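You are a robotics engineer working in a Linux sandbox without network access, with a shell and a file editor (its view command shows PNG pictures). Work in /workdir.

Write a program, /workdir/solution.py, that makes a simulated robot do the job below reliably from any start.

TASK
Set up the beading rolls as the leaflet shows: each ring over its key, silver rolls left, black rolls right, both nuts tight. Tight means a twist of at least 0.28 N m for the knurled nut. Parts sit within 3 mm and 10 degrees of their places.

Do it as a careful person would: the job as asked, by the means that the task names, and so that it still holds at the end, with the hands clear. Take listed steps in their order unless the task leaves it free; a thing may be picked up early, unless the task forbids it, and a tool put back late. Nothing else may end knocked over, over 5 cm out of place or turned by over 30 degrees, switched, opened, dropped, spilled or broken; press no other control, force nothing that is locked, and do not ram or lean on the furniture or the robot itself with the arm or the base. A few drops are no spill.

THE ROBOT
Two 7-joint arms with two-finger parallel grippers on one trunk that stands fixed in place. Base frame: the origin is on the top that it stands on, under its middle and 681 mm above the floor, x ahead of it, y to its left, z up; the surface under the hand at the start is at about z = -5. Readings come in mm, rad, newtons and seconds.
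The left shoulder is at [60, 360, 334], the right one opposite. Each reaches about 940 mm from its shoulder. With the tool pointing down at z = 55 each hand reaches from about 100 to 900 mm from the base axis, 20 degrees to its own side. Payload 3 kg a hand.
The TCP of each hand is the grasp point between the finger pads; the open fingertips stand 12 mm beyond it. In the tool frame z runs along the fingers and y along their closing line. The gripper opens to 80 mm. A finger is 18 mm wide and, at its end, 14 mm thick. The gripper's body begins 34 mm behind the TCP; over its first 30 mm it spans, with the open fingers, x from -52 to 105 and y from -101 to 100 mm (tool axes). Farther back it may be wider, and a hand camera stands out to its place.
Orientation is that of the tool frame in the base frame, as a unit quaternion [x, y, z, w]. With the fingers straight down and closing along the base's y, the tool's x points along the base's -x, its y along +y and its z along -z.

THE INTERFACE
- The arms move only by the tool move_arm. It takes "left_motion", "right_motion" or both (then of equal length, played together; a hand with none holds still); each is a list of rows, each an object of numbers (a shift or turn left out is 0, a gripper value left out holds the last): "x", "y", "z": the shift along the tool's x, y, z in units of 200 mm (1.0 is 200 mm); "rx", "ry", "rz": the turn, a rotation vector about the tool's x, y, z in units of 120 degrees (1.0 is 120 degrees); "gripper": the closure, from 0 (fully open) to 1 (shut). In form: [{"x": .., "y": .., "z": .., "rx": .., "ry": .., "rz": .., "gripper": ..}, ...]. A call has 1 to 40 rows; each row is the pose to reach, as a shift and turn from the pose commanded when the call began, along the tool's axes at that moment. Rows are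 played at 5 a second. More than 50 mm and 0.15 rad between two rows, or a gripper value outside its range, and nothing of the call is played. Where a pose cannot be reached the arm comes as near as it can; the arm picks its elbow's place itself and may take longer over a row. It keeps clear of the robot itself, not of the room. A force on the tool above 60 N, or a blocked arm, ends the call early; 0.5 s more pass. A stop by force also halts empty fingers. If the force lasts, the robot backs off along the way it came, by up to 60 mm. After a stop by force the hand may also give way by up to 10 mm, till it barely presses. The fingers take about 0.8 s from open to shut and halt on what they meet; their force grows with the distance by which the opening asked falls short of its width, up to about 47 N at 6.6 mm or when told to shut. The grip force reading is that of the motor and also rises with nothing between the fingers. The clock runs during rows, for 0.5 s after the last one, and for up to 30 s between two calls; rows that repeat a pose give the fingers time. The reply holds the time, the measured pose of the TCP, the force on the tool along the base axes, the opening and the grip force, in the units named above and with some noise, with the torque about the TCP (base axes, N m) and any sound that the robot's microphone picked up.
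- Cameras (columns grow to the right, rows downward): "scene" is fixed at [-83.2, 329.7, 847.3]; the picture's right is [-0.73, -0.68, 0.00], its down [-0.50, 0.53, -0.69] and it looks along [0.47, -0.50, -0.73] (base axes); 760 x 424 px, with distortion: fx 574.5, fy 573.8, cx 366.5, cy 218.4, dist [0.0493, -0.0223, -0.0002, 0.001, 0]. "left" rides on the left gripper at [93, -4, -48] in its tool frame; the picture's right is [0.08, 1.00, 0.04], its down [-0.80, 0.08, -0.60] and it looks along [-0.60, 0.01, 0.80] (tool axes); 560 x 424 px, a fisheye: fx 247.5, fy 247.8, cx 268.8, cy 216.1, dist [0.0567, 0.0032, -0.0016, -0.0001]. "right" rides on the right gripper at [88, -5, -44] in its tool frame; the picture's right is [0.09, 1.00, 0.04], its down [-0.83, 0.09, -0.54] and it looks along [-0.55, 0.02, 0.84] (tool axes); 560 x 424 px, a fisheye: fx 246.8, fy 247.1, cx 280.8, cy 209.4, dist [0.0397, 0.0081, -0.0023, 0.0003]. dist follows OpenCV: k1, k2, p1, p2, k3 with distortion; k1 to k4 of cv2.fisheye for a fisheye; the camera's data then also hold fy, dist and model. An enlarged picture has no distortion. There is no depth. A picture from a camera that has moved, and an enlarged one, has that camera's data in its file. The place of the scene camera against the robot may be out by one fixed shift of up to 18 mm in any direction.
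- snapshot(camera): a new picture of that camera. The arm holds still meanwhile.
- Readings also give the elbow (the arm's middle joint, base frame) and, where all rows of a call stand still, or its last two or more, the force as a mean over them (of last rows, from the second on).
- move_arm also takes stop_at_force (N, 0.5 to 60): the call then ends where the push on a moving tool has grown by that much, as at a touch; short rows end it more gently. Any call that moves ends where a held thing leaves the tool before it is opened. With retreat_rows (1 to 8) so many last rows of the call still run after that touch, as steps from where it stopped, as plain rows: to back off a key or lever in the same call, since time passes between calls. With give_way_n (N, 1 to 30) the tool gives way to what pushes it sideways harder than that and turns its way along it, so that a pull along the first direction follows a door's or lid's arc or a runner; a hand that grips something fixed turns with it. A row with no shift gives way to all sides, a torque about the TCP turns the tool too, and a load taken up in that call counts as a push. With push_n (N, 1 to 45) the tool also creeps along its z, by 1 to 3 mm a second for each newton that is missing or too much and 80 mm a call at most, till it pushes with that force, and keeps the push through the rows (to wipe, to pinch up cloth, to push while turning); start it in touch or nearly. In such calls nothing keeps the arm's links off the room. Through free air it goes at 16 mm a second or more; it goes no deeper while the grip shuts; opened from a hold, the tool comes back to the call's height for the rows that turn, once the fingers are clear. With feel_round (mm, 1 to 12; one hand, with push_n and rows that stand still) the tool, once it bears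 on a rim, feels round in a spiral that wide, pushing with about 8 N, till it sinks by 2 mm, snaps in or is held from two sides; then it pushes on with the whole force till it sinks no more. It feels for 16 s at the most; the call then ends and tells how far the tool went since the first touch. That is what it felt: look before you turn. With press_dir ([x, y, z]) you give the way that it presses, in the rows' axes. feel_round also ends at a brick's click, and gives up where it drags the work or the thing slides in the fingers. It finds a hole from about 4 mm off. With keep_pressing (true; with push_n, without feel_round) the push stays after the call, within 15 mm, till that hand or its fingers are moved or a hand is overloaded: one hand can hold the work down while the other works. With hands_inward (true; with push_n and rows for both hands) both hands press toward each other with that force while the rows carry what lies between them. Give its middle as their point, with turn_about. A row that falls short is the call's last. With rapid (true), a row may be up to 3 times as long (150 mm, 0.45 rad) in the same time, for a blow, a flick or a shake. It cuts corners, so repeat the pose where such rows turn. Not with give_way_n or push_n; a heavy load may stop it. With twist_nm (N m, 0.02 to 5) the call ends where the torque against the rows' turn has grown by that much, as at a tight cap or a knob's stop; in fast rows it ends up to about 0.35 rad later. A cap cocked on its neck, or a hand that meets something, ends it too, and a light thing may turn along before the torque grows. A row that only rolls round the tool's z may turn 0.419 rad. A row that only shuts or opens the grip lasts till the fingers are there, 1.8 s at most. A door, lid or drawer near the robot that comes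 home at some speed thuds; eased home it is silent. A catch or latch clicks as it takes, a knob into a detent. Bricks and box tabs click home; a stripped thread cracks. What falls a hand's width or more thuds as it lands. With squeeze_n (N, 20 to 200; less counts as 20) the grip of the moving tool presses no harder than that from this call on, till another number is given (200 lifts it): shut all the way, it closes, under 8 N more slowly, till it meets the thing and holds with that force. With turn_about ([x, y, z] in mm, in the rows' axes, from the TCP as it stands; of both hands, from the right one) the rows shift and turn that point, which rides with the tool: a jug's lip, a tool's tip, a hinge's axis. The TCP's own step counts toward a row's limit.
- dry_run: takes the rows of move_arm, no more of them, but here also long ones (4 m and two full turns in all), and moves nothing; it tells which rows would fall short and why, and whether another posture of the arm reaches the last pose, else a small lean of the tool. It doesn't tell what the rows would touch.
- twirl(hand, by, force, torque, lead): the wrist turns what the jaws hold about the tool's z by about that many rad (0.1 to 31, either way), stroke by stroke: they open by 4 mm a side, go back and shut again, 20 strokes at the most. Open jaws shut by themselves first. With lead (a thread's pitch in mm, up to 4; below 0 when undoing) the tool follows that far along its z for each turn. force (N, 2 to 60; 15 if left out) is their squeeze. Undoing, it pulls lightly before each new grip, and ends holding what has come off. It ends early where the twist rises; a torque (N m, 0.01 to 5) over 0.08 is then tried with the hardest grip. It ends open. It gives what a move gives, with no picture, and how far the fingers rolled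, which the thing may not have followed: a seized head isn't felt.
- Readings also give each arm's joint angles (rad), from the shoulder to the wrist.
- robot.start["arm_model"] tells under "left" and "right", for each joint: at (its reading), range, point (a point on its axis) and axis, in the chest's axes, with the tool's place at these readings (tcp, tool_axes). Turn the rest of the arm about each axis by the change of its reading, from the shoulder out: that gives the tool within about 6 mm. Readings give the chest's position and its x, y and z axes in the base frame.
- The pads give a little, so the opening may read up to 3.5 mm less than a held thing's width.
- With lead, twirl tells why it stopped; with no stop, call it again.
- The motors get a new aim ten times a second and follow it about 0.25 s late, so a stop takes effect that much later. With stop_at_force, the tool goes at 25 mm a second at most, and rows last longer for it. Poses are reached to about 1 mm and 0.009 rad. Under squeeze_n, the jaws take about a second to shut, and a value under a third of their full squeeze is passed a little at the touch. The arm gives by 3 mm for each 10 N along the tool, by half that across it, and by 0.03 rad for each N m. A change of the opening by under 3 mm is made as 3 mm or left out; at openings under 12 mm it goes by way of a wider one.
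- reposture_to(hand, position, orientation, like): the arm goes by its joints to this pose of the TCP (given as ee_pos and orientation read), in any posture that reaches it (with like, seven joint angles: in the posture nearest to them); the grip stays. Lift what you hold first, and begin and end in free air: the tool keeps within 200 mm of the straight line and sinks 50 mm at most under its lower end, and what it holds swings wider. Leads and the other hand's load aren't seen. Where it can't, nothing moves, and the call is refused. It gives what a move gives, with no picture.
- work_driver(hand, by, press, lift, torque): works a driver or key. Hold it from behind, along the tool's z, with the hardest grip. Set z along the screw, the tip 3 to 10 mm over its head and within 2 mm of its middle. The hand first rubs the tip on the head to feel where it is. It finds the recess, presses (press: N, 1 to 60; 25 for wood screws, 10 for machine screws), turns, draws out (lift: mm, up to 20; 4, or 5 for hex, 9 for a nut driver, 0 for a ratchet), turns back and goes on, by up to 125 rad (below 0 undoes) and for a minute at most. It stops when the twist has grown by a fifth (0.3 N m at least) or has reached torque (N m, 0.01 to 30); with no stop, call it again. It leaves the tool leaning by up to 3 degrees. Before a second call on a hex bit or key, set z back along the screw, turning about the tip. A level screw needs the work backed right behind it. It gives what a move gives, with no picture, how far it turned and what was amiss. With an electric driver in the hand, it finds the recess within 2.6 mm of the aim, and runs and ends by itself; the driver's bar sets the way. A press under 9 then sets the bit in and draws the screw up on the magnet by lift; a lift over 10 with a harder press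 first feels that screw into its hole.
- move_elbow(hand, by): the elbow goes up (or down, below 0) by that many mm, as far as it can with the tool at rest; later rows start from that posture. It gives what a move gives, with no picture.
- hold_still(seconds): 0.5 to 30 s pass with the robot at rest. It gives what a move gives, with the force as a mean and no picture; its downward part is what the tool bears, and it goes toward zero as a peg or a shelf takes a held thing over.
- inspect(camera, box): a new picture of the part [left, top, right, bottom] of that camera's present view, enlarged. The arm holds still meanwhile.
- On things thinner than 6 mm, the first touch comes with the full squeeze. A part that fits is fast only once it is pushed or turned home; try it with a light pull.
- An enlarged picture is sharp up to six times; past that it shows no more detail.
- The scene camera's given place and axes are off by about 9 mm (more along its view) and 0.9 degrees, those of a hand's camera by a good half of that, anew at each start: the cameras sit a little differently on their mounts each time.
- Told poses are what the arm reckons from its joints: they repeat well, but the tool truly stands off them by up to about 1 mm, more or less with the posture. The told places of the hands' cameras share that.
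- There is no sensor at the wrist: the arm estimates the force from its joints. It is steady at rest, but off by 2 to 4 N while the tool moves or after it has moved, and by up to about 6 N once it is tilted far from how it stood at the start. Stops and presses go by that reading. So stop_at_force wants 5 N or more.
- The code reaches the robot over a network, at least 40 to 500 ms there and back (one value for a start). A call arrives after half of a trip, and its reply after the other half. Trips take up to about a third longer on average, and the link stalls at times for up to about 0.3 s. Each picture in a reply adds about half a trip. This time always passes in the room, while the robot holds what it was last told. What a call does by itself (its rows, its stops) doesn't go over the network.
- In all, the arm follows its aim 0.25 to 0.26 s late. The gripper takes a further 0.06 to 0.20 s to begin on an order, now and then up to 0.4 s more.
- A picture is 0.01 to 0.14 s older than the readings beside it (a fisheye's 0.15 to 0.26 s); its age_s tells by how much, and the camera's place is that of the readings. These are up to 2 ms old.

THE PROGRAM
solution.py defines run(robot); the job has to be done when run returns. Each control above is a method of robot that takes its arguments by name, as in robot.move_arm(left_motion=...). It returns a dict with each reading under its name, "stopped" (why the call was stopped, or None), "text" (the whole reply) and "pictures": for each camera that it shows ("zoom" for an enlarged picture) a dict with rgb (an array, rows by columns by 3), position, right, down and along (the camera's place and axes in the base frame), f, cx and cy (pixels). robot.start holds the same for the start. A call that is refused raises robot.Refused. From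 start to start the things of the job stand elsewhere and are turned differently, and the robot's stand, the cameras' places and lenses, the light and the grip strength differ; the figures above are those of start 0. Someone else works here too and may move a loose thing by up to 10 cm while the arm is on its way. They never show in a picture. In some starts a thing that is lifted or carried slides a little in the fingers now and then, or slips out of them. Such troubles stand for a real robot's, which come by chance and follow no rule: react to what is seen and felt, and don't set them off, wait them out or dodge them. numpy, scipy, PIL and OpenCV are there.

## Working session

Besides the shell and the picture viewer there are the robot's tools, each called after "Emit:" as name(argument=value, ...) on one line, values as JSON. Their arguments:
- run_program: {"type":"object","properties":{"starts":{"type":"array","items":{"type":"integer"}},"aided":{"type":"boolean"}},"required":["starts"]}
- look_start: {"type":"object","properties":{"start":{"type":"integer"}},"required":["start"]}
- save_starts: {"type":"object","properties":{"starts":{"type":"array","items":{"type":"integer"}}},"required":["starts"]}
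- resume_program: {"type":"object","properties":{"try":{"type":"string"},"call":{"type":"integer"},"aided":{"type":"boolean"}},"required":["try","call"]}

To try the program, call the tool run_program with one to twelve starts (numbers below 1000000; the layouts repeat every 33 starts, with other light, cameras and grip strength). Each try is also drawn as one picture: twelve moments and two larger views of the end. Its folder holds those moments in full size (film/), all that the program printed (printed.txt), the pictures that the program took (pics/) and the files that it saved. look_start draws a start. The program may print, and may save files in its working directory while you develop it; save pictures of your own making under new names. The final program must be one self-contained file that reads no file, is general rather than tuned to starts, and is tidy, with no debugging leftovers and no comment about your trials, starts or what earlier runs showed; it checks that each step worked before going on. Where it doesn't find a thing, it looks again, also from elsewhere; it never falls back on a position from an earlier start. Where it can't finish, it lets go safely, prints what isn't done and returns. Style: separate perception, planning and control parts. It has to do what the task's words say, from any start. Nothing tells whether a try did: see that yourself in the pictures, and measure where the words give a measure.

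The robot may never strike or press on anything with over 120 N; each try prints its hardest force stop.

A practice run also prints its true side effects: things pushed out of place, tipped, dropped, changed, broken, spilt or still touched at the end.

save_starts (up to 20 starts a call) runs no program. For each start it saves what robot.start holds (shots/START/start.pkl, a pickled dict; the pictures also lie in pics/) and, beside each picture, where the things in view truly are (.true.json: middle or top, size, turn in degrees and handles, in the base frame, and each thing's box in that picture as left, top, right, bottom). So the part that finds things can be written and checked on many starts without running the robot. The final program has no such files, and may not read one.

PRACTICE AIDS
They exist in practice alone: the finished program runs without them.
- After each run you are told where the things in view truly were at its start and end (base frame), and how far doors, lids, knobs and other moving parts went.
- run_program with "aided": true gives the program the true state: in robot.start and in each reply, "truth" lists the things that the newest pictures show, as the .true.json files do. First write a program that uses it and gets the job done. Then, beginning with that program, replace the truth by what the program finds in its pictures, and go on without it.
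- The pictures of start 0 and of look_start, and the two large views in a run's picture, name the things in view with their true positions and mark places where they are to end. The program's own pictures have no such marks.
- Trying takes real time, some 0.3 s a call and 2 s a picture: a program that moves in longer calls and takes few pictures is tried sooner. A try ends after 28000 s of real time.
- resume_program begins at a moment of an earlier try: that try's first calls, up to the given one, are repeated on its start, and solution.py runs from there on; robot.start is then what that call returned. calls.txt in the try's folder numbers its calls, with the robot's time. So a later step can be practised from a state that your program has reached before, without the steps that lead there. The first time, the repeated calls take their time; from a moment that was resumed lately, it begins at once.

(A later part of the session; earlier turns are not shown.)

```bash
cd /workdir && cat src/26_parts.py src/28_closeup.py
```

```text
# ======================================================================================
# Perception: the loose parts
# ======================================================================================

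@dataclass(frozen=True)
class Kind:
    """What a part looks like. Its flat top face reaches from `bore` to `face`, with a chamfer beyond both.

    Round parts have one bore; bars have two, `half_span` from their middle.
    """
    name: str
    colour: str
    height: float
    radius: float
    face: float
    bore: float
    chamfer: float = 0.0
    keyway: tuple = None
    half_length: float = 0.0
    half_span: float = 0.0

    def sized(self, fixture):
        s = fixture.scale
        return Kind(self.name, self.colour, self.height * fixture.stretch, self.radius * s, self.face * s,
                    self.bore * s, self.chamfer * s, self.keyway and (self.keyway[0] * s, self.keyway[1] * s),
                    self.half_length * s, self.half_span * s)

    @property
    def is_bar(self):
        return self.half_length > 0

    @property
    def family(self):
        """Kinds that differ in their height alone share a family."""
        return self.name.split()[1]

    @property
    def from_afar(self):
        """The kind as it shows where the two edges of a chamfer blur into one."""
        return replace(self, face=self.face + 0.6 * self.chamfer, bore=self.bore - 0.7 * self.chamfer, chamfer=0.0)

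    def hull(self, margin):
        """Points round the part, this far outside it."""
        rim = replace(self, face=self.radius + margin, half_length=self.half_length and self.half_length + margin)
        top = rim.rim_outline(24)[:, 0]
        return np.concatenate([top, top - self.height * UP])

    def rim_outline(self, count):
        """The outer edge of the top face. A part's frame lies on that face, x toward the keyway or along the bar."""
        if not self.is_bar:
            return arc_outline(self.face, 0, full_turn(count))
        corners = np.array([(1, 1, 0), (-1, 1, 0), (-1, -1, 0), (1, -1, 0)]) * [self.half_length, self.face, 0]
        return np.concatenate([line_outline(corners[i - 1], corners[i], count // (3 if i % 2 else 6))
                               for i in range(4)])

    def bore_outline(self, count):
        if self.is_bar:
            return np.concatenate([arc_outline(self.bore, 0, full_turn(count // 2), (end * self.half_span, 0))
                                   for end in (1, -1)])
        gap = 0.4 if self.keyway else np.pi / count
        return arc_outline(self.bore, 0, np.linspace(gap, 2 * np.pi - gap, count))

    def face_outline(self, count):
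        return np.concatenate([self.rim_outline(count), self.bore_outline(count)])

    def chamfer_outline(self, eye, count):
        """The lower edges of the chamfers, as far as they are turned toward `eye`."""
        angles = np.arctan2(eye[1], eye[0]) + np.linspace(-1.3, 1.3, count if self.keyway else 0)
        return np.concatenate([arc_outline(self.face + self.chamfer, -self.chamfer, angles),
                               arc_outline(self.bore - self.chamfer, -self.chamfer, angles + np.pi)])

    def keyway_outline(self, count):
        depth, half = self.keyway
        mouth = np.sqrt(self.bore ** 2 - half ** 2)
        corners = [(mouth, half, 0), (depth, half, 0), (depth, -half, 0), (mouth, -half, 0)]
        return np.concatenate([line_outline(a, b, count // 3, 0.2) for a, b in zip(corners, corners[1:])])


KEYED = (11.15, 1.0, (13.3, 3.0))
LONG_SPACER = Kind("long spacer", "grey", 26, 18.0, 17.0, *KEYED)
SHORT_SPACER = Kind("short spacer", "grey", 16, 18.0, 17.0, *KEYED)
TRIPLE_RIDGED = Kind("triple ridged roll", "grey", 26, 26.0, 24.0, *KEYED)
TWIN_RIDGED = Kind("twin ridged roll", "grey", 30, 26.5, 24.0, *KEYED)
TRIPLE_GROOVED = Kind("triple grooved roll", "grey", 26, 27.5, 26.5, *KEYED)
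TWIN_GROOVED = Kind("twin grooved roll", "grey", 30, 27.5, 26.5, *KEYED)
BUSH = Kind("brass bush", "brass", 16, 20.0, 19.0, *KEYED)
NUT = Kind("knurled nut", "red", 18, 18.0, 17.0, 6.9, 0.8)
BRIDGE = Kind("steady bridge", "blue", 16, 16.0, 15.95, 6.55, half_length=57.85, half_span=36.0)
GUIDE = Kind("rim guide", "orange", 30, 11.0, 11.0, 4.5, half_length=55.0, half_span=36.0)
KINDS = (LONG_SPACER, SHORT_SPACER, TRIPLE_RIDGED, TWIN_RIDGED, TRIPLE_GROOVED, TWIN_GROOVED, BUSH, NUT, BRIDGE, GUIDE)


@dataclass(eq=False)
class Part:
    kind: Kind
    pose: Pose
    quality: float = 0.0
    measured: bool = False
    set_down: bool = False

    @property
    def solid(self):
        kind, pose = self.kind, self.pose
        if kind.is_bar:
            return Solid(pose.p[:2], pose.p[2], 0, (kind.half_length, kind.radius), pose.yaw)
        return Solid(pose.p[:2], pose.p[2], kind.radius)


def offsets(**ranges):
    """All combinations of the given values of x, y, z, rx, ry and rz, as rows of six."""
    values = [np.atleast_1d(ranges.get(name, 0.0)) for name in ("x", "y", "z", "rx", "ry", "rz")]
    return np.stack(np.meshgrid(*values, indexing="ij"), -1).reshape(-1, 6)


def about(reach, step):
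    return np.arange(-np.ceil(reach / step), np.ceil(reach / step) + 1) * step


def nudged(pose, change, axes):
    return Pose(pose.p + axes @ change[:3], from_rotvec(axes @ change[3:]) @ pose.R)


def likely_poses(outline, pose, edge_sets, changes, axes=np.eye(3)):
    """Out of the poses nudged by `changes` along `axes`, distinct ones that lay an outline on edges, best first."""
    turned = from_rotvec(changes[:, 3:] @ axes.T) @ pose.R
    trials = np.einsum("nij,mkj->nmki", turned, outline)
    trials[:, :, 0] += (pose.p + changes[:, :3] @ axes.T)[:, None]
    scores = np.zeros(len(changes))
    for edges in edge_sets:
        pixels = edges.view.project(trials[:, :, 0])
        scores += (edges.support(trials) * edges.view.sample(open_pixels(edges.view), pixels)).mean(1)
    while scores.max() >= 0:
        best = scores.argmax()
        yield nudged(pose, changes[best], axes)
        scores[np.linalg.norm(pixels - pixels[best], axis=-1).mean(1) < 1.5 * edges.view.pixels_per_mm(pose.p)] = -1


def search_outline(*search):
    return next(likely_poses(*search))


def fit_pose(outline, pose, edge_sets, doubt, reaches, axes=np.eye(3)):
    """Refines a pose along those `axes` that have a doubt. Returns it with the outline's support in each view."""
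    free = np.eye(6)[np.flatnonzero(doubt)]
    change, borne = fit_outline(edge_sets, lambda c, _: placed(outline, nudged(pose, c @ free, axes)),
                                np.zeros(len(free)), free @ doubt, reaches)
    return nudged(pose, change @ free, axes), borne


def turn_to_keyway(kind, pose, edge_sets):
    """The ring's pose turned to where its face is broken by the keyway, and how clearly that place stands out."""
    turns = full_turn(180)
    depth, half = kind.keyway
    notch = np.array([(x, y, 0) for x in np.linspace(kind.bore + 0.9, depth - 0.5, 3) for y in about(0.7 * half, 0.35 * half)])
    notches = pose.apply(np.einsum("nij,mj->nmi", rot_z(turns), notch))
    outlines = placed(np.einsum("nij,mkj->nmki", rot_z(turns), kind.keyway_outline(12)), pose)
    score = np.zeros(len(turns))
    for edges in edge_sets:
        view = edges.view
        shade = np.log(view.sample(view.rgb, view.project(notches)).mean((1, 2)) + 12)
        usual = ndimage.median_filter(shade, 61, mode="wrap")
        evidence = np.clip(usual - shade, -0.1, 0.8) + 0.6 * edges.support(outlines).mean(1)
        score += evidence * seen_in(view, notches).all(1) * min(view.pixels_per_mm(pose.p), 3)
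    best = score.argmax()
    rival = score[np.abs(wrap(turns - turns[best])) > 0.6].max()
    return Pose(pose.p, pose.R @ rot_z(turns[best])), 1 - rival / max(score[best], 1e-6)


def plainness(kind, pose, edge_sets):
    """From 0 to 1: how free of circular edges a roll's wide face is, unlike that of a lid or a cup."""
    if kind.family not in ("ridged", "grooved"):
        return 1.0
    radii = kind.bore + (kind.face - kind.bore) * np.linspace(0.35, 0.7, 10)
    circles = placed(np.array([arc_outline(radius, 0, full_turn(32)) for radius in radii]), pose)
    return 1 - float(np.mean([edges.support(circles).mean(1).max() for edges in edge_sets]))


def locate(kind, pose, edge_sets, reach, rise=3.0):
    """Fits a part that stands upright within `reach` of a pose, its top within about `rise` of that height."""
    sharpness = max(edges.view.pixels_per_mm(pose.p) for edges in edge_sets)
    step = max(1.5 / sharpness, reach / 9)
    changes = offsets(x=about(reach, step), y=about(reach, step), rz=about(0.08, 0.02) if kind.is_bar else 0.0)
    pose = search_outline(kind.from_afar.face_outline(24), pose, edge_sets, changes)
    plain = kind.from_afar.face_outline(48)
    wide = max(2.5, 1.2 * sharpness)
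    pose, borne = fit_pose(plain, pose, edge_sets, np.array([4, 4, rise, 0, 0, 0.1 * kind.is_bar]), (wide, 0.7 * wide, 2))
    if kind.keyway:
        pose, _ = turn_to_keyway(kind, pose, edge_sets)
        pose, _ = fit_pose(kind.keyway_outline(15), pose, edge_sets, np.array([0, 0, 0, 0, 0, 0.1]), (2,))
    support = [np.sqrt(np.nan_to_num(b[:48], nan=0.2).mean() * np.nan_to_num(b[48:], nan=0.2).mean()) for b in borne]
    return Part(kind, pose, float(np.mean(sorted(support)[-2:])))


def bar_spots(kind, share, grid, pitch):
    labels, count = ndimage.label(ndimage.binary_fill_holes(share > 0.4))
    for label in range(1, count + 1):
        patch = grid[labels == label]
        if 0.45 < len(patch) * pitch ** 2 / (4 * kind.half_length * kind.radius) < 3:
            centre, sides, angle = cv2.minAreaRect(patch[:, :2].astype(np.float32))
            if max(sides) > 1.3 * kind.half_length:
                yield Pose((*centre, patch[0, 2]), rot_z(angle * DEG + (sides[0] < sides[1]) * np.pi / 2))


def ring_spots(kind, share, grid, pitch):
    kernels = [ring_kernel(a / pitch, b / pitch) for a, b in ((kind.bore, kind.face), (kind.radius + 3, kind.radius + 10))]
    score = cv2.filter2D(share, -1, kernels[0]) - cv2.filter2D(share, -1, kernels[1])
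    peaks = (score == ndimage.maximum_filter(score, int(2 * kind.radius / pitch))) & (score > 0.22)
    return [Pose(point) for point in grid[peaks]]


class PartFinder:
    """Finds the parts that stand on the bench in a set of views."""

    PITCH = 3.0

    def __init__(self, views, palette, fixture):
        self.views, self.palette, self.fixture = views, palette, fixture
        self.edges = {}

    def face_share(self, view, name, kind, pose):
        """The middle value of a colour image over the top face."""
        if kind.is_bar:
            face = segment((-0.6 * kind.half_span, 0, 0), (0.6 * kind.half_span, 0, 0), 16)
        else:
            face = circle((kind.bore + 2 * kind.face) / 3, 0, full_turn(16))
        return float(np.median(self.palette.share_at(view, name, pose.apply(face))))

    def mat_round(self, view, kind, pose):
        return float(self.palette.share_at(view, "mat", pose.apply(kind.hull(8)[:24])).mean())

    def clear_views(self, kind, pose):
        """The best few views that show the kind's colour at a pose, with mat round it."""
        views = [view for view in self.views if seen_in(view, pose.p, 0.8 * kind.face * view.pixels_per_mm(pose.p))
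                 and self.face_share(view, kind.colour, kind, pose) > 0.4 and self.mat_round(view, kind, pose) > 0.3]
        return sorted(views, key=lambda v: -v.pixels_per_mm(pose.p) * unit(v.pose.p - pose.p)[2] ** 3)[:5]

    def spots(self, kinds, x_range, y_range):
        """Each kind with the places where a patch of its colour and size shows at the height of its top."""
        for colour, height in dict.fromkeys((kind.colour, kind.height) for kind in kinds):
            grid = bench_grid(x_range, y_range, self.fixture.bench_z + height, self.PITCH)
            share = self.palette.mean_share(self.views, colour, grid)
            share *= self.fixture.plate.distance_in_plan(grid) > 4
            for kind in (k for k in kinds if (k.colour, k.height) == (colour, height)):
                for spot in (bar_spots if kind.is_bar else ring_spots)(kind, share, grid, self.PITCH):
                    yield kind, spot

    def examine(self, kind, spot):
        views = self.clear_views(kind, spot)
        if not views:
            return None
        edge_sets = [self.edges.get(view) or self.edges.setdefault(view, Edges(view)) for view in views]
        part = locate(kind, spot, edge_sets, 7)
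        rise = part.pose.p[2] - spot.p[2]
        lightness = np.median([self.face_share(view, "lightness", kind, part.pose) for view in views])
        part.info = (round(part.quality, 2), round(float(rise), 1), round(float(lightness), 2), len(views), round(plainness(kind, part.pose, edge_sets), 2)) #dev
        part.quality *= 1 - min((rise / 20) ** 2, 1)
        if kind.family in ("ridged", "grooved"):
            part.quality *= 1 - 0.5 * abs(ramp(lightness, 0.8, 1.15) - (kind.family == "ridged"))
        part.pose = part.pose.raised(-rise)
        return part

    def find(self, kinds, x_range, y_range):
        """All that looks like a part of these kinds within the ranges, the clearest first."""
        parts = filter(None, (self.examine(*spot) for spot in self.spots(kinds, x_range, y_range)))
        found = []
        for part in sorted(parts, key=lambda p: -p.quality):
            if part.quality > 0.35 and all(other.solid.distance_in_plan(part.pose.p) > 8 for other in found):
                found.append(part)
        return found


# ======================================================================================
# Perception: close-ups of a part on the bench, in the hand and in its seat
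# ======================================================================================

CLEAR_FIT = 0.3  # a close fit with less quality than this has not found the part


class CloseUp:
    """A near view, with its edges at three widths, in which parts are fitted to a fraction of a millimetre."""

    def __init__(self, view, point):
        self.view = view
        self.sharpness = view.pixels_per_mm(point)
        self.coarse, self.medium, self.fine = ([Edges(view, max(width * self.sharpness, least))]
                                               for width, least in ((0.5, 1.5), (0.25, 1.0), (0.17, 1.0)))
        self.reaches = np.maximum(np.array([0.7, 0.45, 0.3]) * self.sharpness, 2)
        ahead = unit(point - view.pose.p)
        across = unit(np.cross(view.pose.R[:, 1], ahead))
        self.sight_axes = np.array([across, np.cross(ahead, across), ahead]).T

    def outline(self, kind, pose, count=36):
        return np.concatenate([kind.face_outline(count), kind.chamfer_outline(pose.local(self.view.pose.p), count // 4)])

    def refine(self, kind, pose, doubt, axes=np.eye(3)):
        pose, (borne,) = fit_pose(self.outline(kind, pose, 72), pose, self.fine, np.array(doubt), self.reaches, axes)
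        rim, bore = np.nan_to_num(borne[:144], nan=CLEAR_FIT).reshape(2, -1).mean(1)
        return Part(kind, pose, float(np.sqrt(rim * bore)))

    def best_of(self, parts):
        """The clearest of several fits, turned to its keyway."""
        part = max(itertools.islice(parts, 4), key=lambda p: p.quality)
        if part.kind.keyway:
            notch = part.kind.keyway_outline(24)
            pose, clearness = turn_to_keyway(part.kind, part.pose, self.fine)
            pose = search_outline(notch, pose, self.fine, offsets(rz=about(8, 0.5) * DEG), pose.R)
            part.pose, _ = fit_pose(notch, pose, self.fine, np.array([0, 0, 0, 0, 0, 0.05]), self.reaches[-1:], pose.R)
            part.quality *= 0.4 + 0.6 * ramp(clearness, 0.05, 0.25)
            part.info = clearness #dev
        return part

    def standing(self, kind, guess, reach):
        """The part that stands upright within `reach` of a pose."""
        def polish(pose):
            changes = offsets(x=about(1.05, 0.35), y=about(1.05, 0.35), z=about(4, 2))
            pose = search_outline(outline, pose, self.medium, changes, self.sight_axes)
            if kind.is_bar:
                pose = search_outline(outline, pose, self.medium, offsets(y=about(2, 0.4), rz=about(0.06, 0.007)), pose.R)
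            return self.refine(kind, pose, (3, 3, 3, 0, 0, 0.05 * kind.is_bar))

        outline = self.outline(kind, guess)
        spread = offsets(x=about(reach, 1), y=about(reach, 1), z=about(5, 5))
        return self.best_of(map(polish, likely_poses(outline, guess, self.coarse, spread, self.sight_axes)))

    def held(self, kind, grip):
        """The part in the fingers, which may have slid and swung between them since it had this grip."""
        def polish(pose):
            changes = offsets(x=about(1, 0.5), y=about(0.8, 0.4), z=about(0.7, 0.35), ry=about(swing, swing / 2))
            pose = search_outline(outline, pose, self.medium, changes, tool.R)
            return self.refine(kind, pose @ grip.inverse(), (3, 1, 3, 0.02, 0.1, 0.02 * kind.is_bar), tool.R)

        tool, swing = self.view.tool, 1.2 / max(kind.radius, kind.half_length)
        outline = placed(self.outline(kind, tool @ grip.inverse()), grip.inverse())
        for slide, tilt in ((2, swing), (8, 0.3)):
            spread = offsets(x=about(slide, 1.3), z=about(slide, 1) + slide // 3, ry=about(tilt, swing))
            part = self.best_of(map(polish, likely_poses(outline[::2], tool, self.coarse, spread, tool.R)))
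            if part.quality > 1.5 * CLEAR_FIT:
                break
        return part

    def seated(self, kind, seat_pose):
        """The part that sits on its shaft or pins, at about the height of its seat."""
        outline = self.outline(kind, seat_pose)
        spread = offsets(x=about(1.2, 0.6), y=about(1.2, 0.6), z=about(8, 0.7) + 4)
        return self.best_of(self.refine(kind, pose, (0.5, 0.5, 3, 0, 0, 0.01 * kind.is_bar))
                            for pose in likely_poses(outline, seat_pose, self.medium, spread))

    def tip_shift(self, centre, radius):
        """How far the flat tip of a shaft or pin shows beside where it was thought; None if it does not show."""
        outline, pose = arc_outline(radius, 0, full_turn(40)), Pose(centre)
        pose = search_outline(outline, pose, self.medium, offsets(x=about(2.7, 0.3), y=about(2.7, 0.3)))
        pose, (borne,) = fit_pose(outline, pose, self.fine, np.array([1, 1, 0, 0, 0, 0]), self.reaches[1:])
        log('tip', pose.p - centre, np.nan_to_num(borne).mean()) #dev
        return pose.p - centre if np.nan_to_num(borne).mean() > CLEAR_FIT else None
```

```bash
cd /workdir && cat src/30_room.py src/40_planner.py src/42_router.py
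```

```text
# ======================================================================================
# Perception: what stands in the way
# ======================================================================================

class Room:
    """The bench, its walls and the things on it.

    The base and the parts are solids. Other things are not told apart: all space up to their
    greatest height counts as taken until a camera has seen the mat through it.
    """

    CELL = 8.0
    LOW, HIGH = np.array([-72.0, -1104.0, 0.0]), np.array([960.0, 720.0, 320.0])

    def __init__(self, shoulders):
        steps = [np.arange(low, high, self.CELL, dtype=np.float32) for low, high in zip(self.LOW, self.HIGH)]
        self.cells = np.stack(np.meshgrid(*steps, indexing="ij"), -1)
        self.unseen = np.ones(self.cells.shape[:3], bool)
        self.sights = {}
        self.mounts = [mount_solid(shoulder) for shoulder in shoulders]
        self.fixed, self.mounted, self.loose = [], [], []
        self.bench_z = 0.0
        self.walls = [(np.array([1.0, 0, 0]), 560.0), (np.array([0, -1.0, 0]), 500.0)]
        self.excused_below = np.zeros(self.cells.shape[:2])
        self.excused_below[self.cells[:, :, 0, 0] < 20] = np.inf
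        for solid in self.mounts + MAST_SOLIDS:
            self.excuse(solid, 60, np.inf)
        self.update()

    def excuse(self, solid, margin, headroom):
        """Notes that what hides the mat round a solid is that solid itself."""
        near = solid.distance_in_plan(self.cells[:, :, 0]) < margin
        self.excused_below[near] = np.maximum(self.excused_below[near], solid.top + headroom)

    def add_fixture(self, fixture):
        self.bench_z = fixture.bench_z
        self.fixed = fixture.solids()
        self.excuse(fixture.plate, 12, np.inf)
        self.excuse(fixture.plate, 32, 40)

    def carve(self, view, palette):
        """Frees the cells through which a view shows the mat or a part that stands on it."""
        mat = cv2.medianBlur((palette.share(view, "mat") > 0.5).astype(np.uint8), 5)
        for part in self.loose:
            corners = part.pose.apply(part.kind.hull(4))
            if (view.pose.local(corners)[:, 2] > 50).all():
                cv2.fillConvexPoly(mat, cv2.convexHull(view.project(corners).round().astype(np.int32)), 1)
        mat[open_pixels(view) < 0.5] = 0
        mat[[0, -1]] = mat[:, [0, -1]] = 0
        inside = cv2.distanceTransform(mat, cv2.DIST_L2, 3) / view.lens.focal[0]

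        def shows_mat(points):
            local = view.pose.local(points)
            return view.sample(inside, view.lens.pixels(local)) * local[..., 2] > 0.6 * self.CELL

        self.unseen[self.unseen] = ~shows_mat(self.cells[self.unseen])
        ground = self.cells[:, :, 0]
        steepness = unit(view.pose.p - ground)[..., 2] * seen_in(view, ground, 8)
        self.sights[tuple(view.told.p)] = steepness.astype(np.float32), shows_mat(ground)

    def forget_views(self):
        self.unseen[:], self.sights = True, {}

    def mat_votes(self):
        """Where on the bench one of the steepest views shows the mat, and where one of them does not."""
        if not self.sights:
            return np.zeros(self.cells.shape[:2], bool), np.ones(self.cells.shape[:2], bool)
        steepness, shown = (np.array(stack) for stack in zip(*self.sights.values()))
        among_steepest = steepness >= np.maximum(np.sort(steepness, 0)[-3:][0], 0.85 * steepness.max(0))
        return (among_steepest & shown).any(0), (among_steepest & ~shown).any(0)

    def find_walls(self):
        """Fences the far and the right side off along the mat as far as it has been seen, leaning in for safety."""
        bare, covered = self.mat_votes()
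        mat = ndimage.binary_opening(bare & ~covered, iterations=3)
        labels, _ = ndimage.label(ndimage.binary_dilation(mat, iterations=4))
        points = self.cells[:, :, 0][mat & (labels == np.bincount(labels[mat]).argmax())]
        normals = circle(1, 0, (about(15, 5) - [[0], [90]]).ravel() * DEG)
        self.walls = [(normal + 0.04 * UP, np.sort(points @ normal)[-8] + 2 * self.CELL) for normal in normals]

    def update(self):
        """Works out the distance to the taken cells: those that rise from where the mat is covered."""
        covered = ndimage.binary_dilation(self.mat_votes()[1], iterations=2)
        for part in self.loose:
            self.excuse(part.solid, 22, 30)
        taken = self.unseen & covered[..., None] & (self.cells[..., 2] >= self.excused_below[..., None])
        for level in range(4, taken.shape[2]):
            taken[:, :, level] &= ndimage.binary_dilation(taken[:, :, level - 2:level].any(2))
        self.heights = np.where(taken, self.cells[..., 2], -1).max(2)
        levels = np.arange(self.cells.shape[2] + 16) * self.CELL
        self.field = ndimage.distance_transform_edt(levels > self.heights[..., None]).astype(np.float32) * self.CELL

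    def distance_to_walls(self, points):
        normals, distances = map(np.array, zip(*self.walls))
        return (distances - points @ normals.T).min(-1)

    def distance(self, points, ignore=()):
        """The distance from each point to the nearest thing, leaving out the parts in `ignore`."""
        index = np.moveaxis((points - self.LOW) / self.CELL, -1, 0)
        beyond = np.maximum(np.maximum(self.LOW - points, points - self.HIGH), 0).max(-1)
        gap = np.maximum(ndimage.map_coordinates(self.field, index, order=1, mode="nearest"), beyond)
        gap = np.minimum(gap, self.distance_to_walls(points))
        if BENCH not in ignore:
            gap = np.minimum(gap, points[..., 2] - self.bench_z)
        solids = self.mounts + self.fixed + [part.solid for part in self.mounted + self.loose if part not in ignore]
        for solid in solids:
            near = (points[..., 2] < solid.top + 100) & (np.abs(points[..., :2] - solid.centre[:2]).max(-1) < solid.reach + 100)
            if near.any():
                gap[near] = np.minimum(gap[near], solid.distance(points[near]))
        return gap


BENCH = "the bench top"

# ======================================================================================
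# Planning: room for the arms, and their postures
# ======================================================================================

HAND_BALLS = np.array(
    [(x, y, -46, 14) for x in (-8, 8) for y in np.linspace(-90, 90, 11)]
    + [(0, y, -78, 27) for y in np.linspace(-78, 78, 7)]
    + [(0, y, -118, 26) for y in (-78, -50, 50, 78)]
    + [(-41, y, z, 18) for y in (-10, 10) for z in (-55, -70)]
    + [(92, -2, -66, 27), (62, 0, -80, 11), (44, 0, -86, 11)]
    + [(0, 0, z, 48) for z in (-128, -160, -192, -222)], float)

ARM_BALLS = [
    (0, "shoulder", [(0, 70, 0, 62), (0, -70, 0, 62), (0, -35, -80, 62)]),
    (2, "shoulder", [(0, 0, 115, 72), (0, 0, 195, 62), (40, 30, 260, 62)]),
    (3, "elbow", [(0, 55, 0, 58), (0, -55, 0, 58), (-60, -20, 65, 62), (-82, 0, 140, 60)]),
    (4, "wrist", [(0, 10, -190, 58), (0, 65, -130, 45), (0, 90, -65, 42), (0, 80, 0, 55)]),
    (5, "wrist", [(0, 0, 0, 55), (-45, 0, 0, 50)])]
NEAR_SHOULDER, NEAR_WRIST = slice(0, 4), slice(-4, None)

PARKED = np.array([0, -0.6, 0, 1.6, 0, 1.7, 0.0])
TRAVEL_GAP = 25.0
LEAST_SLACK = 0.03


def finger_balls(opening):
    half = opening / 2
    return np.array([(x, s * (half + out), z, r) for s in (-1, 1) for x in (-3.5, 3.5)
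                     for out, z, r in ((7, 5, 7.5), (7, -5, 7.5), (16, -17, 8), (20, -28, 8))], float)


def place_balls(balls, p, R):
    """The middles of balls, given in a frame, for a batch of poses of that frame."""
    return p[..., None, :] + balls[:, :3] @ np.swapaxes(R, -1, -2)


class Planner:
    """Chooses postures that keep an arm off the room, the other arm and itself."""

    def __init__(self, arms, room, joints_of):
        self.arms = arms
        self.room = room
        self.joints_of = joints_of
        self.resting = {hand: self.body_balls(hand, joints_of(hand)) for hand in HANDS}
        self.barred = {hand: [] for hand in HANDS}

    def arm_balls(self, hand, q):
        arm = self.arms[hand]
        axes, elbow, wrist, tcp = arm.chain(q)
        origins = {"shoulder": np.broadcast_to(arm.shoulder, elbow.shape), "elbow": elbow, "wrist": wrist}
        links = [(np.array(balls) * [1, arm.sense[0], 1, 1], origins[at], axes[i]) for i, at, balls in ARM_BALLS]
        middles = np.concatenate([place_balls(*link) for link in links], -2)
        return middles, np.concatenate([link[0][:, 3] for link in links]), tcp, axes[6]

    def body_balls(self, hand, q):
        """A few large balls that hold the whole arm with its hand."""
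        hand_balls = np.array([(0, 60, -65, 65), (0, -60, -65, 65), (0, 0, -25, 55), (85, 0, -66, 38),
                               (0, 0, -140, 60), (0, 0, -215, 55)], float)
        middles, radii, tcp, axes = self.arm_balls(hand, q)
        return np.concatenate([middles, place_balls(hand_balls, tcp, axes)], -2), np.r_[radii, hand_balls[:, 3]]

    def note_resting(self, hand):
        """Notes the posture in which an arm waits while the other one works."""
        self.resting[hand] = self.body_balls(hand, self.joints_of(hand))

    def distance_to_robot(self, hand, points):
        """The distance to the mast and to the other arm with its pedestal, less the margin that the robot keeps."""
        other = other_hand(hand)
        middles, radii = self.resting[other]
        square = (points ** 2).sum(-1)[..., None] - 2 * points @ middles.T + (middles ** 2).sum(-1)
        gaps = [(np.sqrt(np.maximum(square, 0)) - radii).min(-1) - 10]
        gaps += [solid.distance(points) - 32 for solid in pedestal_solids(self.arms[other].shoulder)]
        return np.minimum.reduce(gaps + [solid.distance(points) for solid in MAST_SOLIDS])

    def distance(self, hand, points, ignore=()):
        gap = np.minimum(self.room.distance(points, ignore), self.distance_to_robot(hand, points))
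        for solid in pedestal_solids(self.arms[hand].shoulder):
            gap = np.minimum(gap, solid.distance(points) - 8)
        return gap

    def tool_gap(self, hand, p, R, balls, ignore=()):
        """The room round balls that ride with the tool, for a batch of tool poses."""
        return (self.distance(hand, place_balls(balls, p, R), ignore) - balls[:, 3]).min(-1)

    def arm_gap(self, hand, q):
        """The room round the links of an arm, and between its hand and its shoulder."""
        middles, radii, tcp, axes = self.arm_balls(hand, q.reshape(-1, 7))
        outer = np.minimum(self.room.distance(middles[:, 4:]), self.distance_to_robot(hand, middles[:, 4:]))
        wrist = self.distance(hand, middles[:, NEAR_WRIST]) - radii[NEAR_WRIST]
        far = np.concatenate([middles[:, NEAR_WRIST], place_balls(HAND_BALLS[22:], tcp, axes)], 1)
        far_radii = np.r_[radii[NEAR_WRIST], HAND_BALLS[22:, 3]]
        own = np.linalg.norm(far[:, :, None] - middles[:, None, NEAR_SHOULDER], axis=-1)
        own = (own - far_radii[:, None] - radii[NEAR_SHOULDER]).min((1, 2))
        return np.minimum.reduce([(outer - radii[4:]).min(-1), wrist.min(-1), own + 10]).reshape(q.shape[:-1])

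    def course(self, hand, q, then):
        """The postures that follow from q through the poses `then`, and the greatest strain on the way."""
        arm, stages, sound = self.arms[hand], [q], True
        for p, R in then:
            stages.append(arm.follow(stages[-1], p, R))
            sound &= (np.linalg.norm(arm.chain(stages[-1])[3] - p, axis=-1) < 1) & (np.abs(stages[-1] - stages[-2]).max(-1) < 0.6)
        stages = np.array(stages)
        return stages, np.where(sound & (arm.slack(stages).min(0) > LEAST_SLACK), arm.strain(stages).max(0), np.inf)

    def crowding(self, hand, stages):
        gap = self.arm_gap(hand, stages).min(0)
        return np.where(gap > 8, 4 * np.exp(-np.maximum(gap, 0) / 20), np.inf)

    def posture_cost(self, hand, q, then=()):
        """How awkward postures are, with those in the poses `then` that follow; infinite if they won't do."""
        stages, strain = self.course(hand, q, then)
        return strain + self.crowding(hand, stages)

    def best_postures(self, hand, p, R, then=()):
        """For each pose the best posture from which the straight moves `then` can follow, and its cost."""
        best, cost = np.zeros((len(p), 7)), np.full(len(p), np.inf)
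        q, index = self.arms[hand].postures(p, R, samples=int(np.clip(4000 / len(p), 48, 360)))
        if not len(q):
            return best, cost
        stages, strain = self.course(hand, q, [(next_p[index], next_R[index]) for next_p, next_R in then])
        for barred in self.barred[hand]:
            strain[np.abs(q - barred).max(-1) < 0.5] = np.inf
        for _ in range(12):
            order = np.flatnonzero(strain < cost[index] - 0.3)
            if not len(order):
                break
            order = order[np.argsort(strain[order])]
            poses, first = np.unique(index[order], return_index=True)
            tried = np.full((len(p), 7), np.inf)
            tried[poses] = q[order[first]]
            each = strain[order[first]] + self.crowding(hand, stages[:, order[first]])
            better = each < cost[poses]
            best[poses[better]], cost[poses[better]] = tried[poses[better]], each[better]
            strain[np.abs(q - tried[index]).max(-1) < 0.25] = np.inf
        return best, cost

    def look_postures(self, hand, mount, eyes, target, balls, yaws=None):
        """Postures, best first with their costs, that put the camera at one of `eyes`, facing `target`."""
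        yaws = np.arange(-180, 180, 20) * DEG if yaws is None else yaws
        sight = mount.R @ [0, -np.sin(SIGHT_RISE), np.cos(SIGHT_RISE)]
        upright = tool_axes(np.asarray(yaws), np.arctan2(-sight[0], sight[2]))
        p, R = [], []
        for eye in eyes:
            swing = Rotation.align_vectors([unit(np.subtract(target, eye))], [-UP])[0].as_matrix()
            R.append(swing @ upright)
            p.append(eye - R[-1] @ mount.p)
        p, R = np.concatenate(p), np.concatenate(R)
        preference = np.repeat(np.arange(len(eyes)), len(yaws)) * 0.05
        roomy = self.tool_gap(hand, p, R, balls) > TRAVEL_GAP
        if not roomy.any():
            return []
        q, cost = self.best_postures(hand, p[roomy], R[roomy])
        cost += preference[roomy] + 0.25 * np.abs(q - self.joints_of(hand)).max(-1)
        return [(cost[i], q[i]) for i in np.argsort(cost) if np.isfinite(cost[i])]



# ======================================================================================
# Planning: ways through the room
# ======================================================================================

ALOFT = 430.0  # with the tool this high an arm is over all things and may change its posture freely


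def pose_numbers(pose):
    """A tool pose as place, lean from the vertical and yaw, so that it can be turned either way round."""
    back = -pose.R[:, 2]
    lean = unit(np.cross(UP, back)) * np.arccos(np.clip(back[2], -1, 1))
    return np.r_[pose.p, lean[:2], Pose(R=from_rotvec(-lean) @ pose.R @ rot_y(np.pi)).yaw]


def poses_of(numbers):
    return numbers[..., :3], from_rotvec(numbers[..., 3:] * [1, 1, 0]) @ tool_axes(numbers[..., 5])


def leg_lengths(corners):
    """The lengths between corners, a turn counting as 250 mm for each rad."""
    legs = np.diff(corners, axis=-2)
    return np.maximum(np.linalg.norm(legs[..., :3], axis=-1), 250 * np.linalg.norm(legs[..., 3:], axis=-1))


@dataclass
class Way:
    """Straight tool moves through four corners (pose numbers), and the posture in which they end."""
    corners: np.ndarray
    posture: np.ndarray

    def poses(self, step):
        counts = np.ceil(leg_lengths(self.corners) / step - 0.02).astype(int)
        legs = [np.linspace(a, b, count + 1)[1:] for a, b, count in zip(self.corners, self.corners[1:], counts)]
        return [Pose(*poses_of(numbers)) for numbers in [*np.concatenate(legs)[:-1], self.corners[-1]]]


class Router:
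    """Finds ways of straight tool moves near the bench, and joint routes between postures aloft."""

    def __init__(self, planner):
        self.planner = planner
        self.random = np.random.default_rng(0)

    def best_way(self, hand, q, corners, balls, then=(), limit=np.inf, gap=TRAVEL_GAP):
        """The best of several ways from q that is free and ends in a posture that costs less than `limit`."""
        planner, arm = self.planner, self.planner.arms[hand]
        legs = [np.linspace(corners[:, i], corners[:, i + 1], count, False, axis=1) for i, count in enumerate((9, 22, 9))]
        numbers = np.concatenate(legs + [corners[:, 3:]], 1)
        p, R = poses_of(numbers)
        postures = [np.tile(q, (len(p), 1))]
        for i in range(1, p.shape[1]):
            postures.append(arm.follow(postures[-1], p[:, i], R[:, i], rounds=2))
        postures = np.stack(postures, 1)
        sound = ((arm.slack(postures).min(1) > min(LEAST_SLACK, arm.slack(q)) - 0.02)
                 & (np.abs(np.diff(postures, axis=1)).max((1, 2)) < 0.4)
                 & (np.linalg.norm(arm.chain(postures)[3] - p, axis=-1).max(1) < 2))
        ending = planner.posture_cost(hand, postures[:, -1], [(pose.p, pose.R) for pose in then])
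        cost = ending + 0.3 * arm.strain(postures).max(1) + (leg_lengths(corners).sum(1) + p[..., 2].mean(1)) / 400
        gone = np.pad(np.cumsum(leg_lengths(numbers), 1), ((0, 0), (1, 0)))
        for i in sorted(np.flatnonzero(sound & (ending < limit)), key=cost.__getitem__):
            leeway = 0.25 * np.maximum(np.array([gone[i], gone[i, -1] - gone[i]]) - 40, 0) - 2

            def enough(room):
                return (room >= np.minimum((room[[0, -1], None] + leeway).min(0), gap)).all()

            if enough(planner.tool_gap(hand, p[i], R[i], balls)) and enough(planner.arm_gap(hand, postures[i])):
                return Way(corners[i], postures[i, -1])
        return None

    def scattered(self, starts, ends, spread):
        """Ways from starts to ends with two corners at random between them."""
        count = len(starts)
        shares = self.random.uniform(0, 1, (count, 2, 3)) ** 3 * 0.7
        shares = np.repeat(np.abs(shares - [[0], [1]]), (3, 2, 1), axis=2)
        inner = starts[:, None] + shares * (ends - starts)[:, None]
        inner += self.random.normal(0, spread, inner.shape) * self.random.uniform(0, 1, (count, 2, 1)) * [1, 1, 0, 0.002, 0.002, 0.004]
        lowest = np.maximum(starts[:, 2], ends[:, 2])[:, None]
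        level = lowest + self.random.uniform(0, 1, (count, 1)) ** 2 * np.maximum(ALOFT + 50 - lowest, 0)
        inner[..., 2] += (level - inner[..., 2]) * np.minimum(self.random.uniform(0, 1.6, (count, 2)), 1)
        return np.concatenate([starts[:, None], inner, ends[:, None]], 1)

    def ways_to(self, hand, q, start, goal, balls, then=(), limit=np.inf):
        """Ways from the posture q, with the tool at `start`, to a tool pose; the plainest first."""
        a, b = pose_numbers(start), pose_numbers(goal)
        turn = wrap(b[5] - a[5])
        ends = np.array([np.r_[b[:5], a[5] + t] for t in (turn, turn, turn - np.copysign(2 * np.pi, turn))] * 25)
        for spread, gap in ((0, TRAVEL_GAP), (80, TRAVEL_GAP), (150, TRAVEL_GAP), (100, 15), (180, 15)):
            corners = self.scattered(np.tile(a, (len(ends), 1)), ends, spread)
            corners[0] = a, a, ends[0], ends[0]
            way = self.best_way(hand, q, corners, balls, then, limit, gap)
            if way:
                yield way

    def ways_up(self, hand, q, start, balls):
        """Ways from the posture q, with the tool at `start`, to any pose aloft; the plainest first."""
        starts = np.tile(pose_numbers(start), (75, 1))
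        middle = np.r_[self.planner.arms[hand].shoulder[:2] * [1, 0.6] + [360, 0], ALOFT, 0, 0, 0]
        for spread, gap in ((0, TRAVEL_GAP), (80, TRAVEL_GAP), (150, TRAVEL_GAP), (100, 15), (180, 15), (60, 6), (150, 6)):
            ends = starts + (middle - starts) * self.random.uniform(0, 1, (len(starts), 1)) * [1, 1, 0, 1, 1, 0]
            ends += self.random.normal(0, spread, ends.shape) * [0.5, 0.5, 0, 0, 0, 0.005]
            ends[:, 2] = ALOFT + 10
            way = self.best_way(hand, q, self.scattered(starts, ends, spread), balls, gap=gap)
            if way and self.planner.tool_gap(hand, *poses_of(way.corners[-1]), balls) > TRAVEL_GAP:
                yield way

    def route_aloft(self, hand, start, goal, balls, roundabout=False):
        """Postures to go through, joints moving evenly between them, to get to `goal`; None if none are found."""
        arm = self.planner.arms[hand]

        def room(q):
            axes, _, _, tcp = arm.chain(q)
            gap = np.minimum(self.planner.arm_gap(hand, q), self.planner.tool_gap(hand, tcp, axes[6], balls))
            return np.minimum(gap, tcp[:, 2] - ALOFT + 60)

        wanted = min(room(np.array([start, goal])).min(), TRAVEL_GAP) - 2
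        for attempt in range(int(roundabout), 120):
            blend = self.random.dirichlet([1, 1, 1], 7).T * [start, goal, PARKED]
            via = np.clip(blend.sum(0) + self.random.normal(0, attempt / 200, 7), arm.low + 0.1, arm.high - 0.1)
            stops = [start, via, goal] if attempt else [start, goal]
            if all(room(np.linspace(a, b, 50)).min() >= wanted for a, b in zip(stops, stops[1:])):
                return [q for a, b in zip(stops, stops[1:]) for q in self.nearly_straight(arm, a, b)]
        return None

    def nearly_straight(self, arm, a, b):
        """Splits a joint move till the tool keeps near a straight line in each piece, as reposture_to wants."""
        tcp = arm.chain(np.linspace(a, b, 21))[3]
        stray = np.linalg.norm(tcp[:, None] - segment(tcp[0], tcp[-1], 21), axis=-1).min(1).max()
        if stray < 150 and tcp[:, 2].min() > min(tcp[0, 2], tcp[-1, 2]) - 30:
            return [b]
        return self.nearly_straight(arm, a, (a + b) / 2) + self.nearly_straight(arm, (a + b) / 2, b)
```

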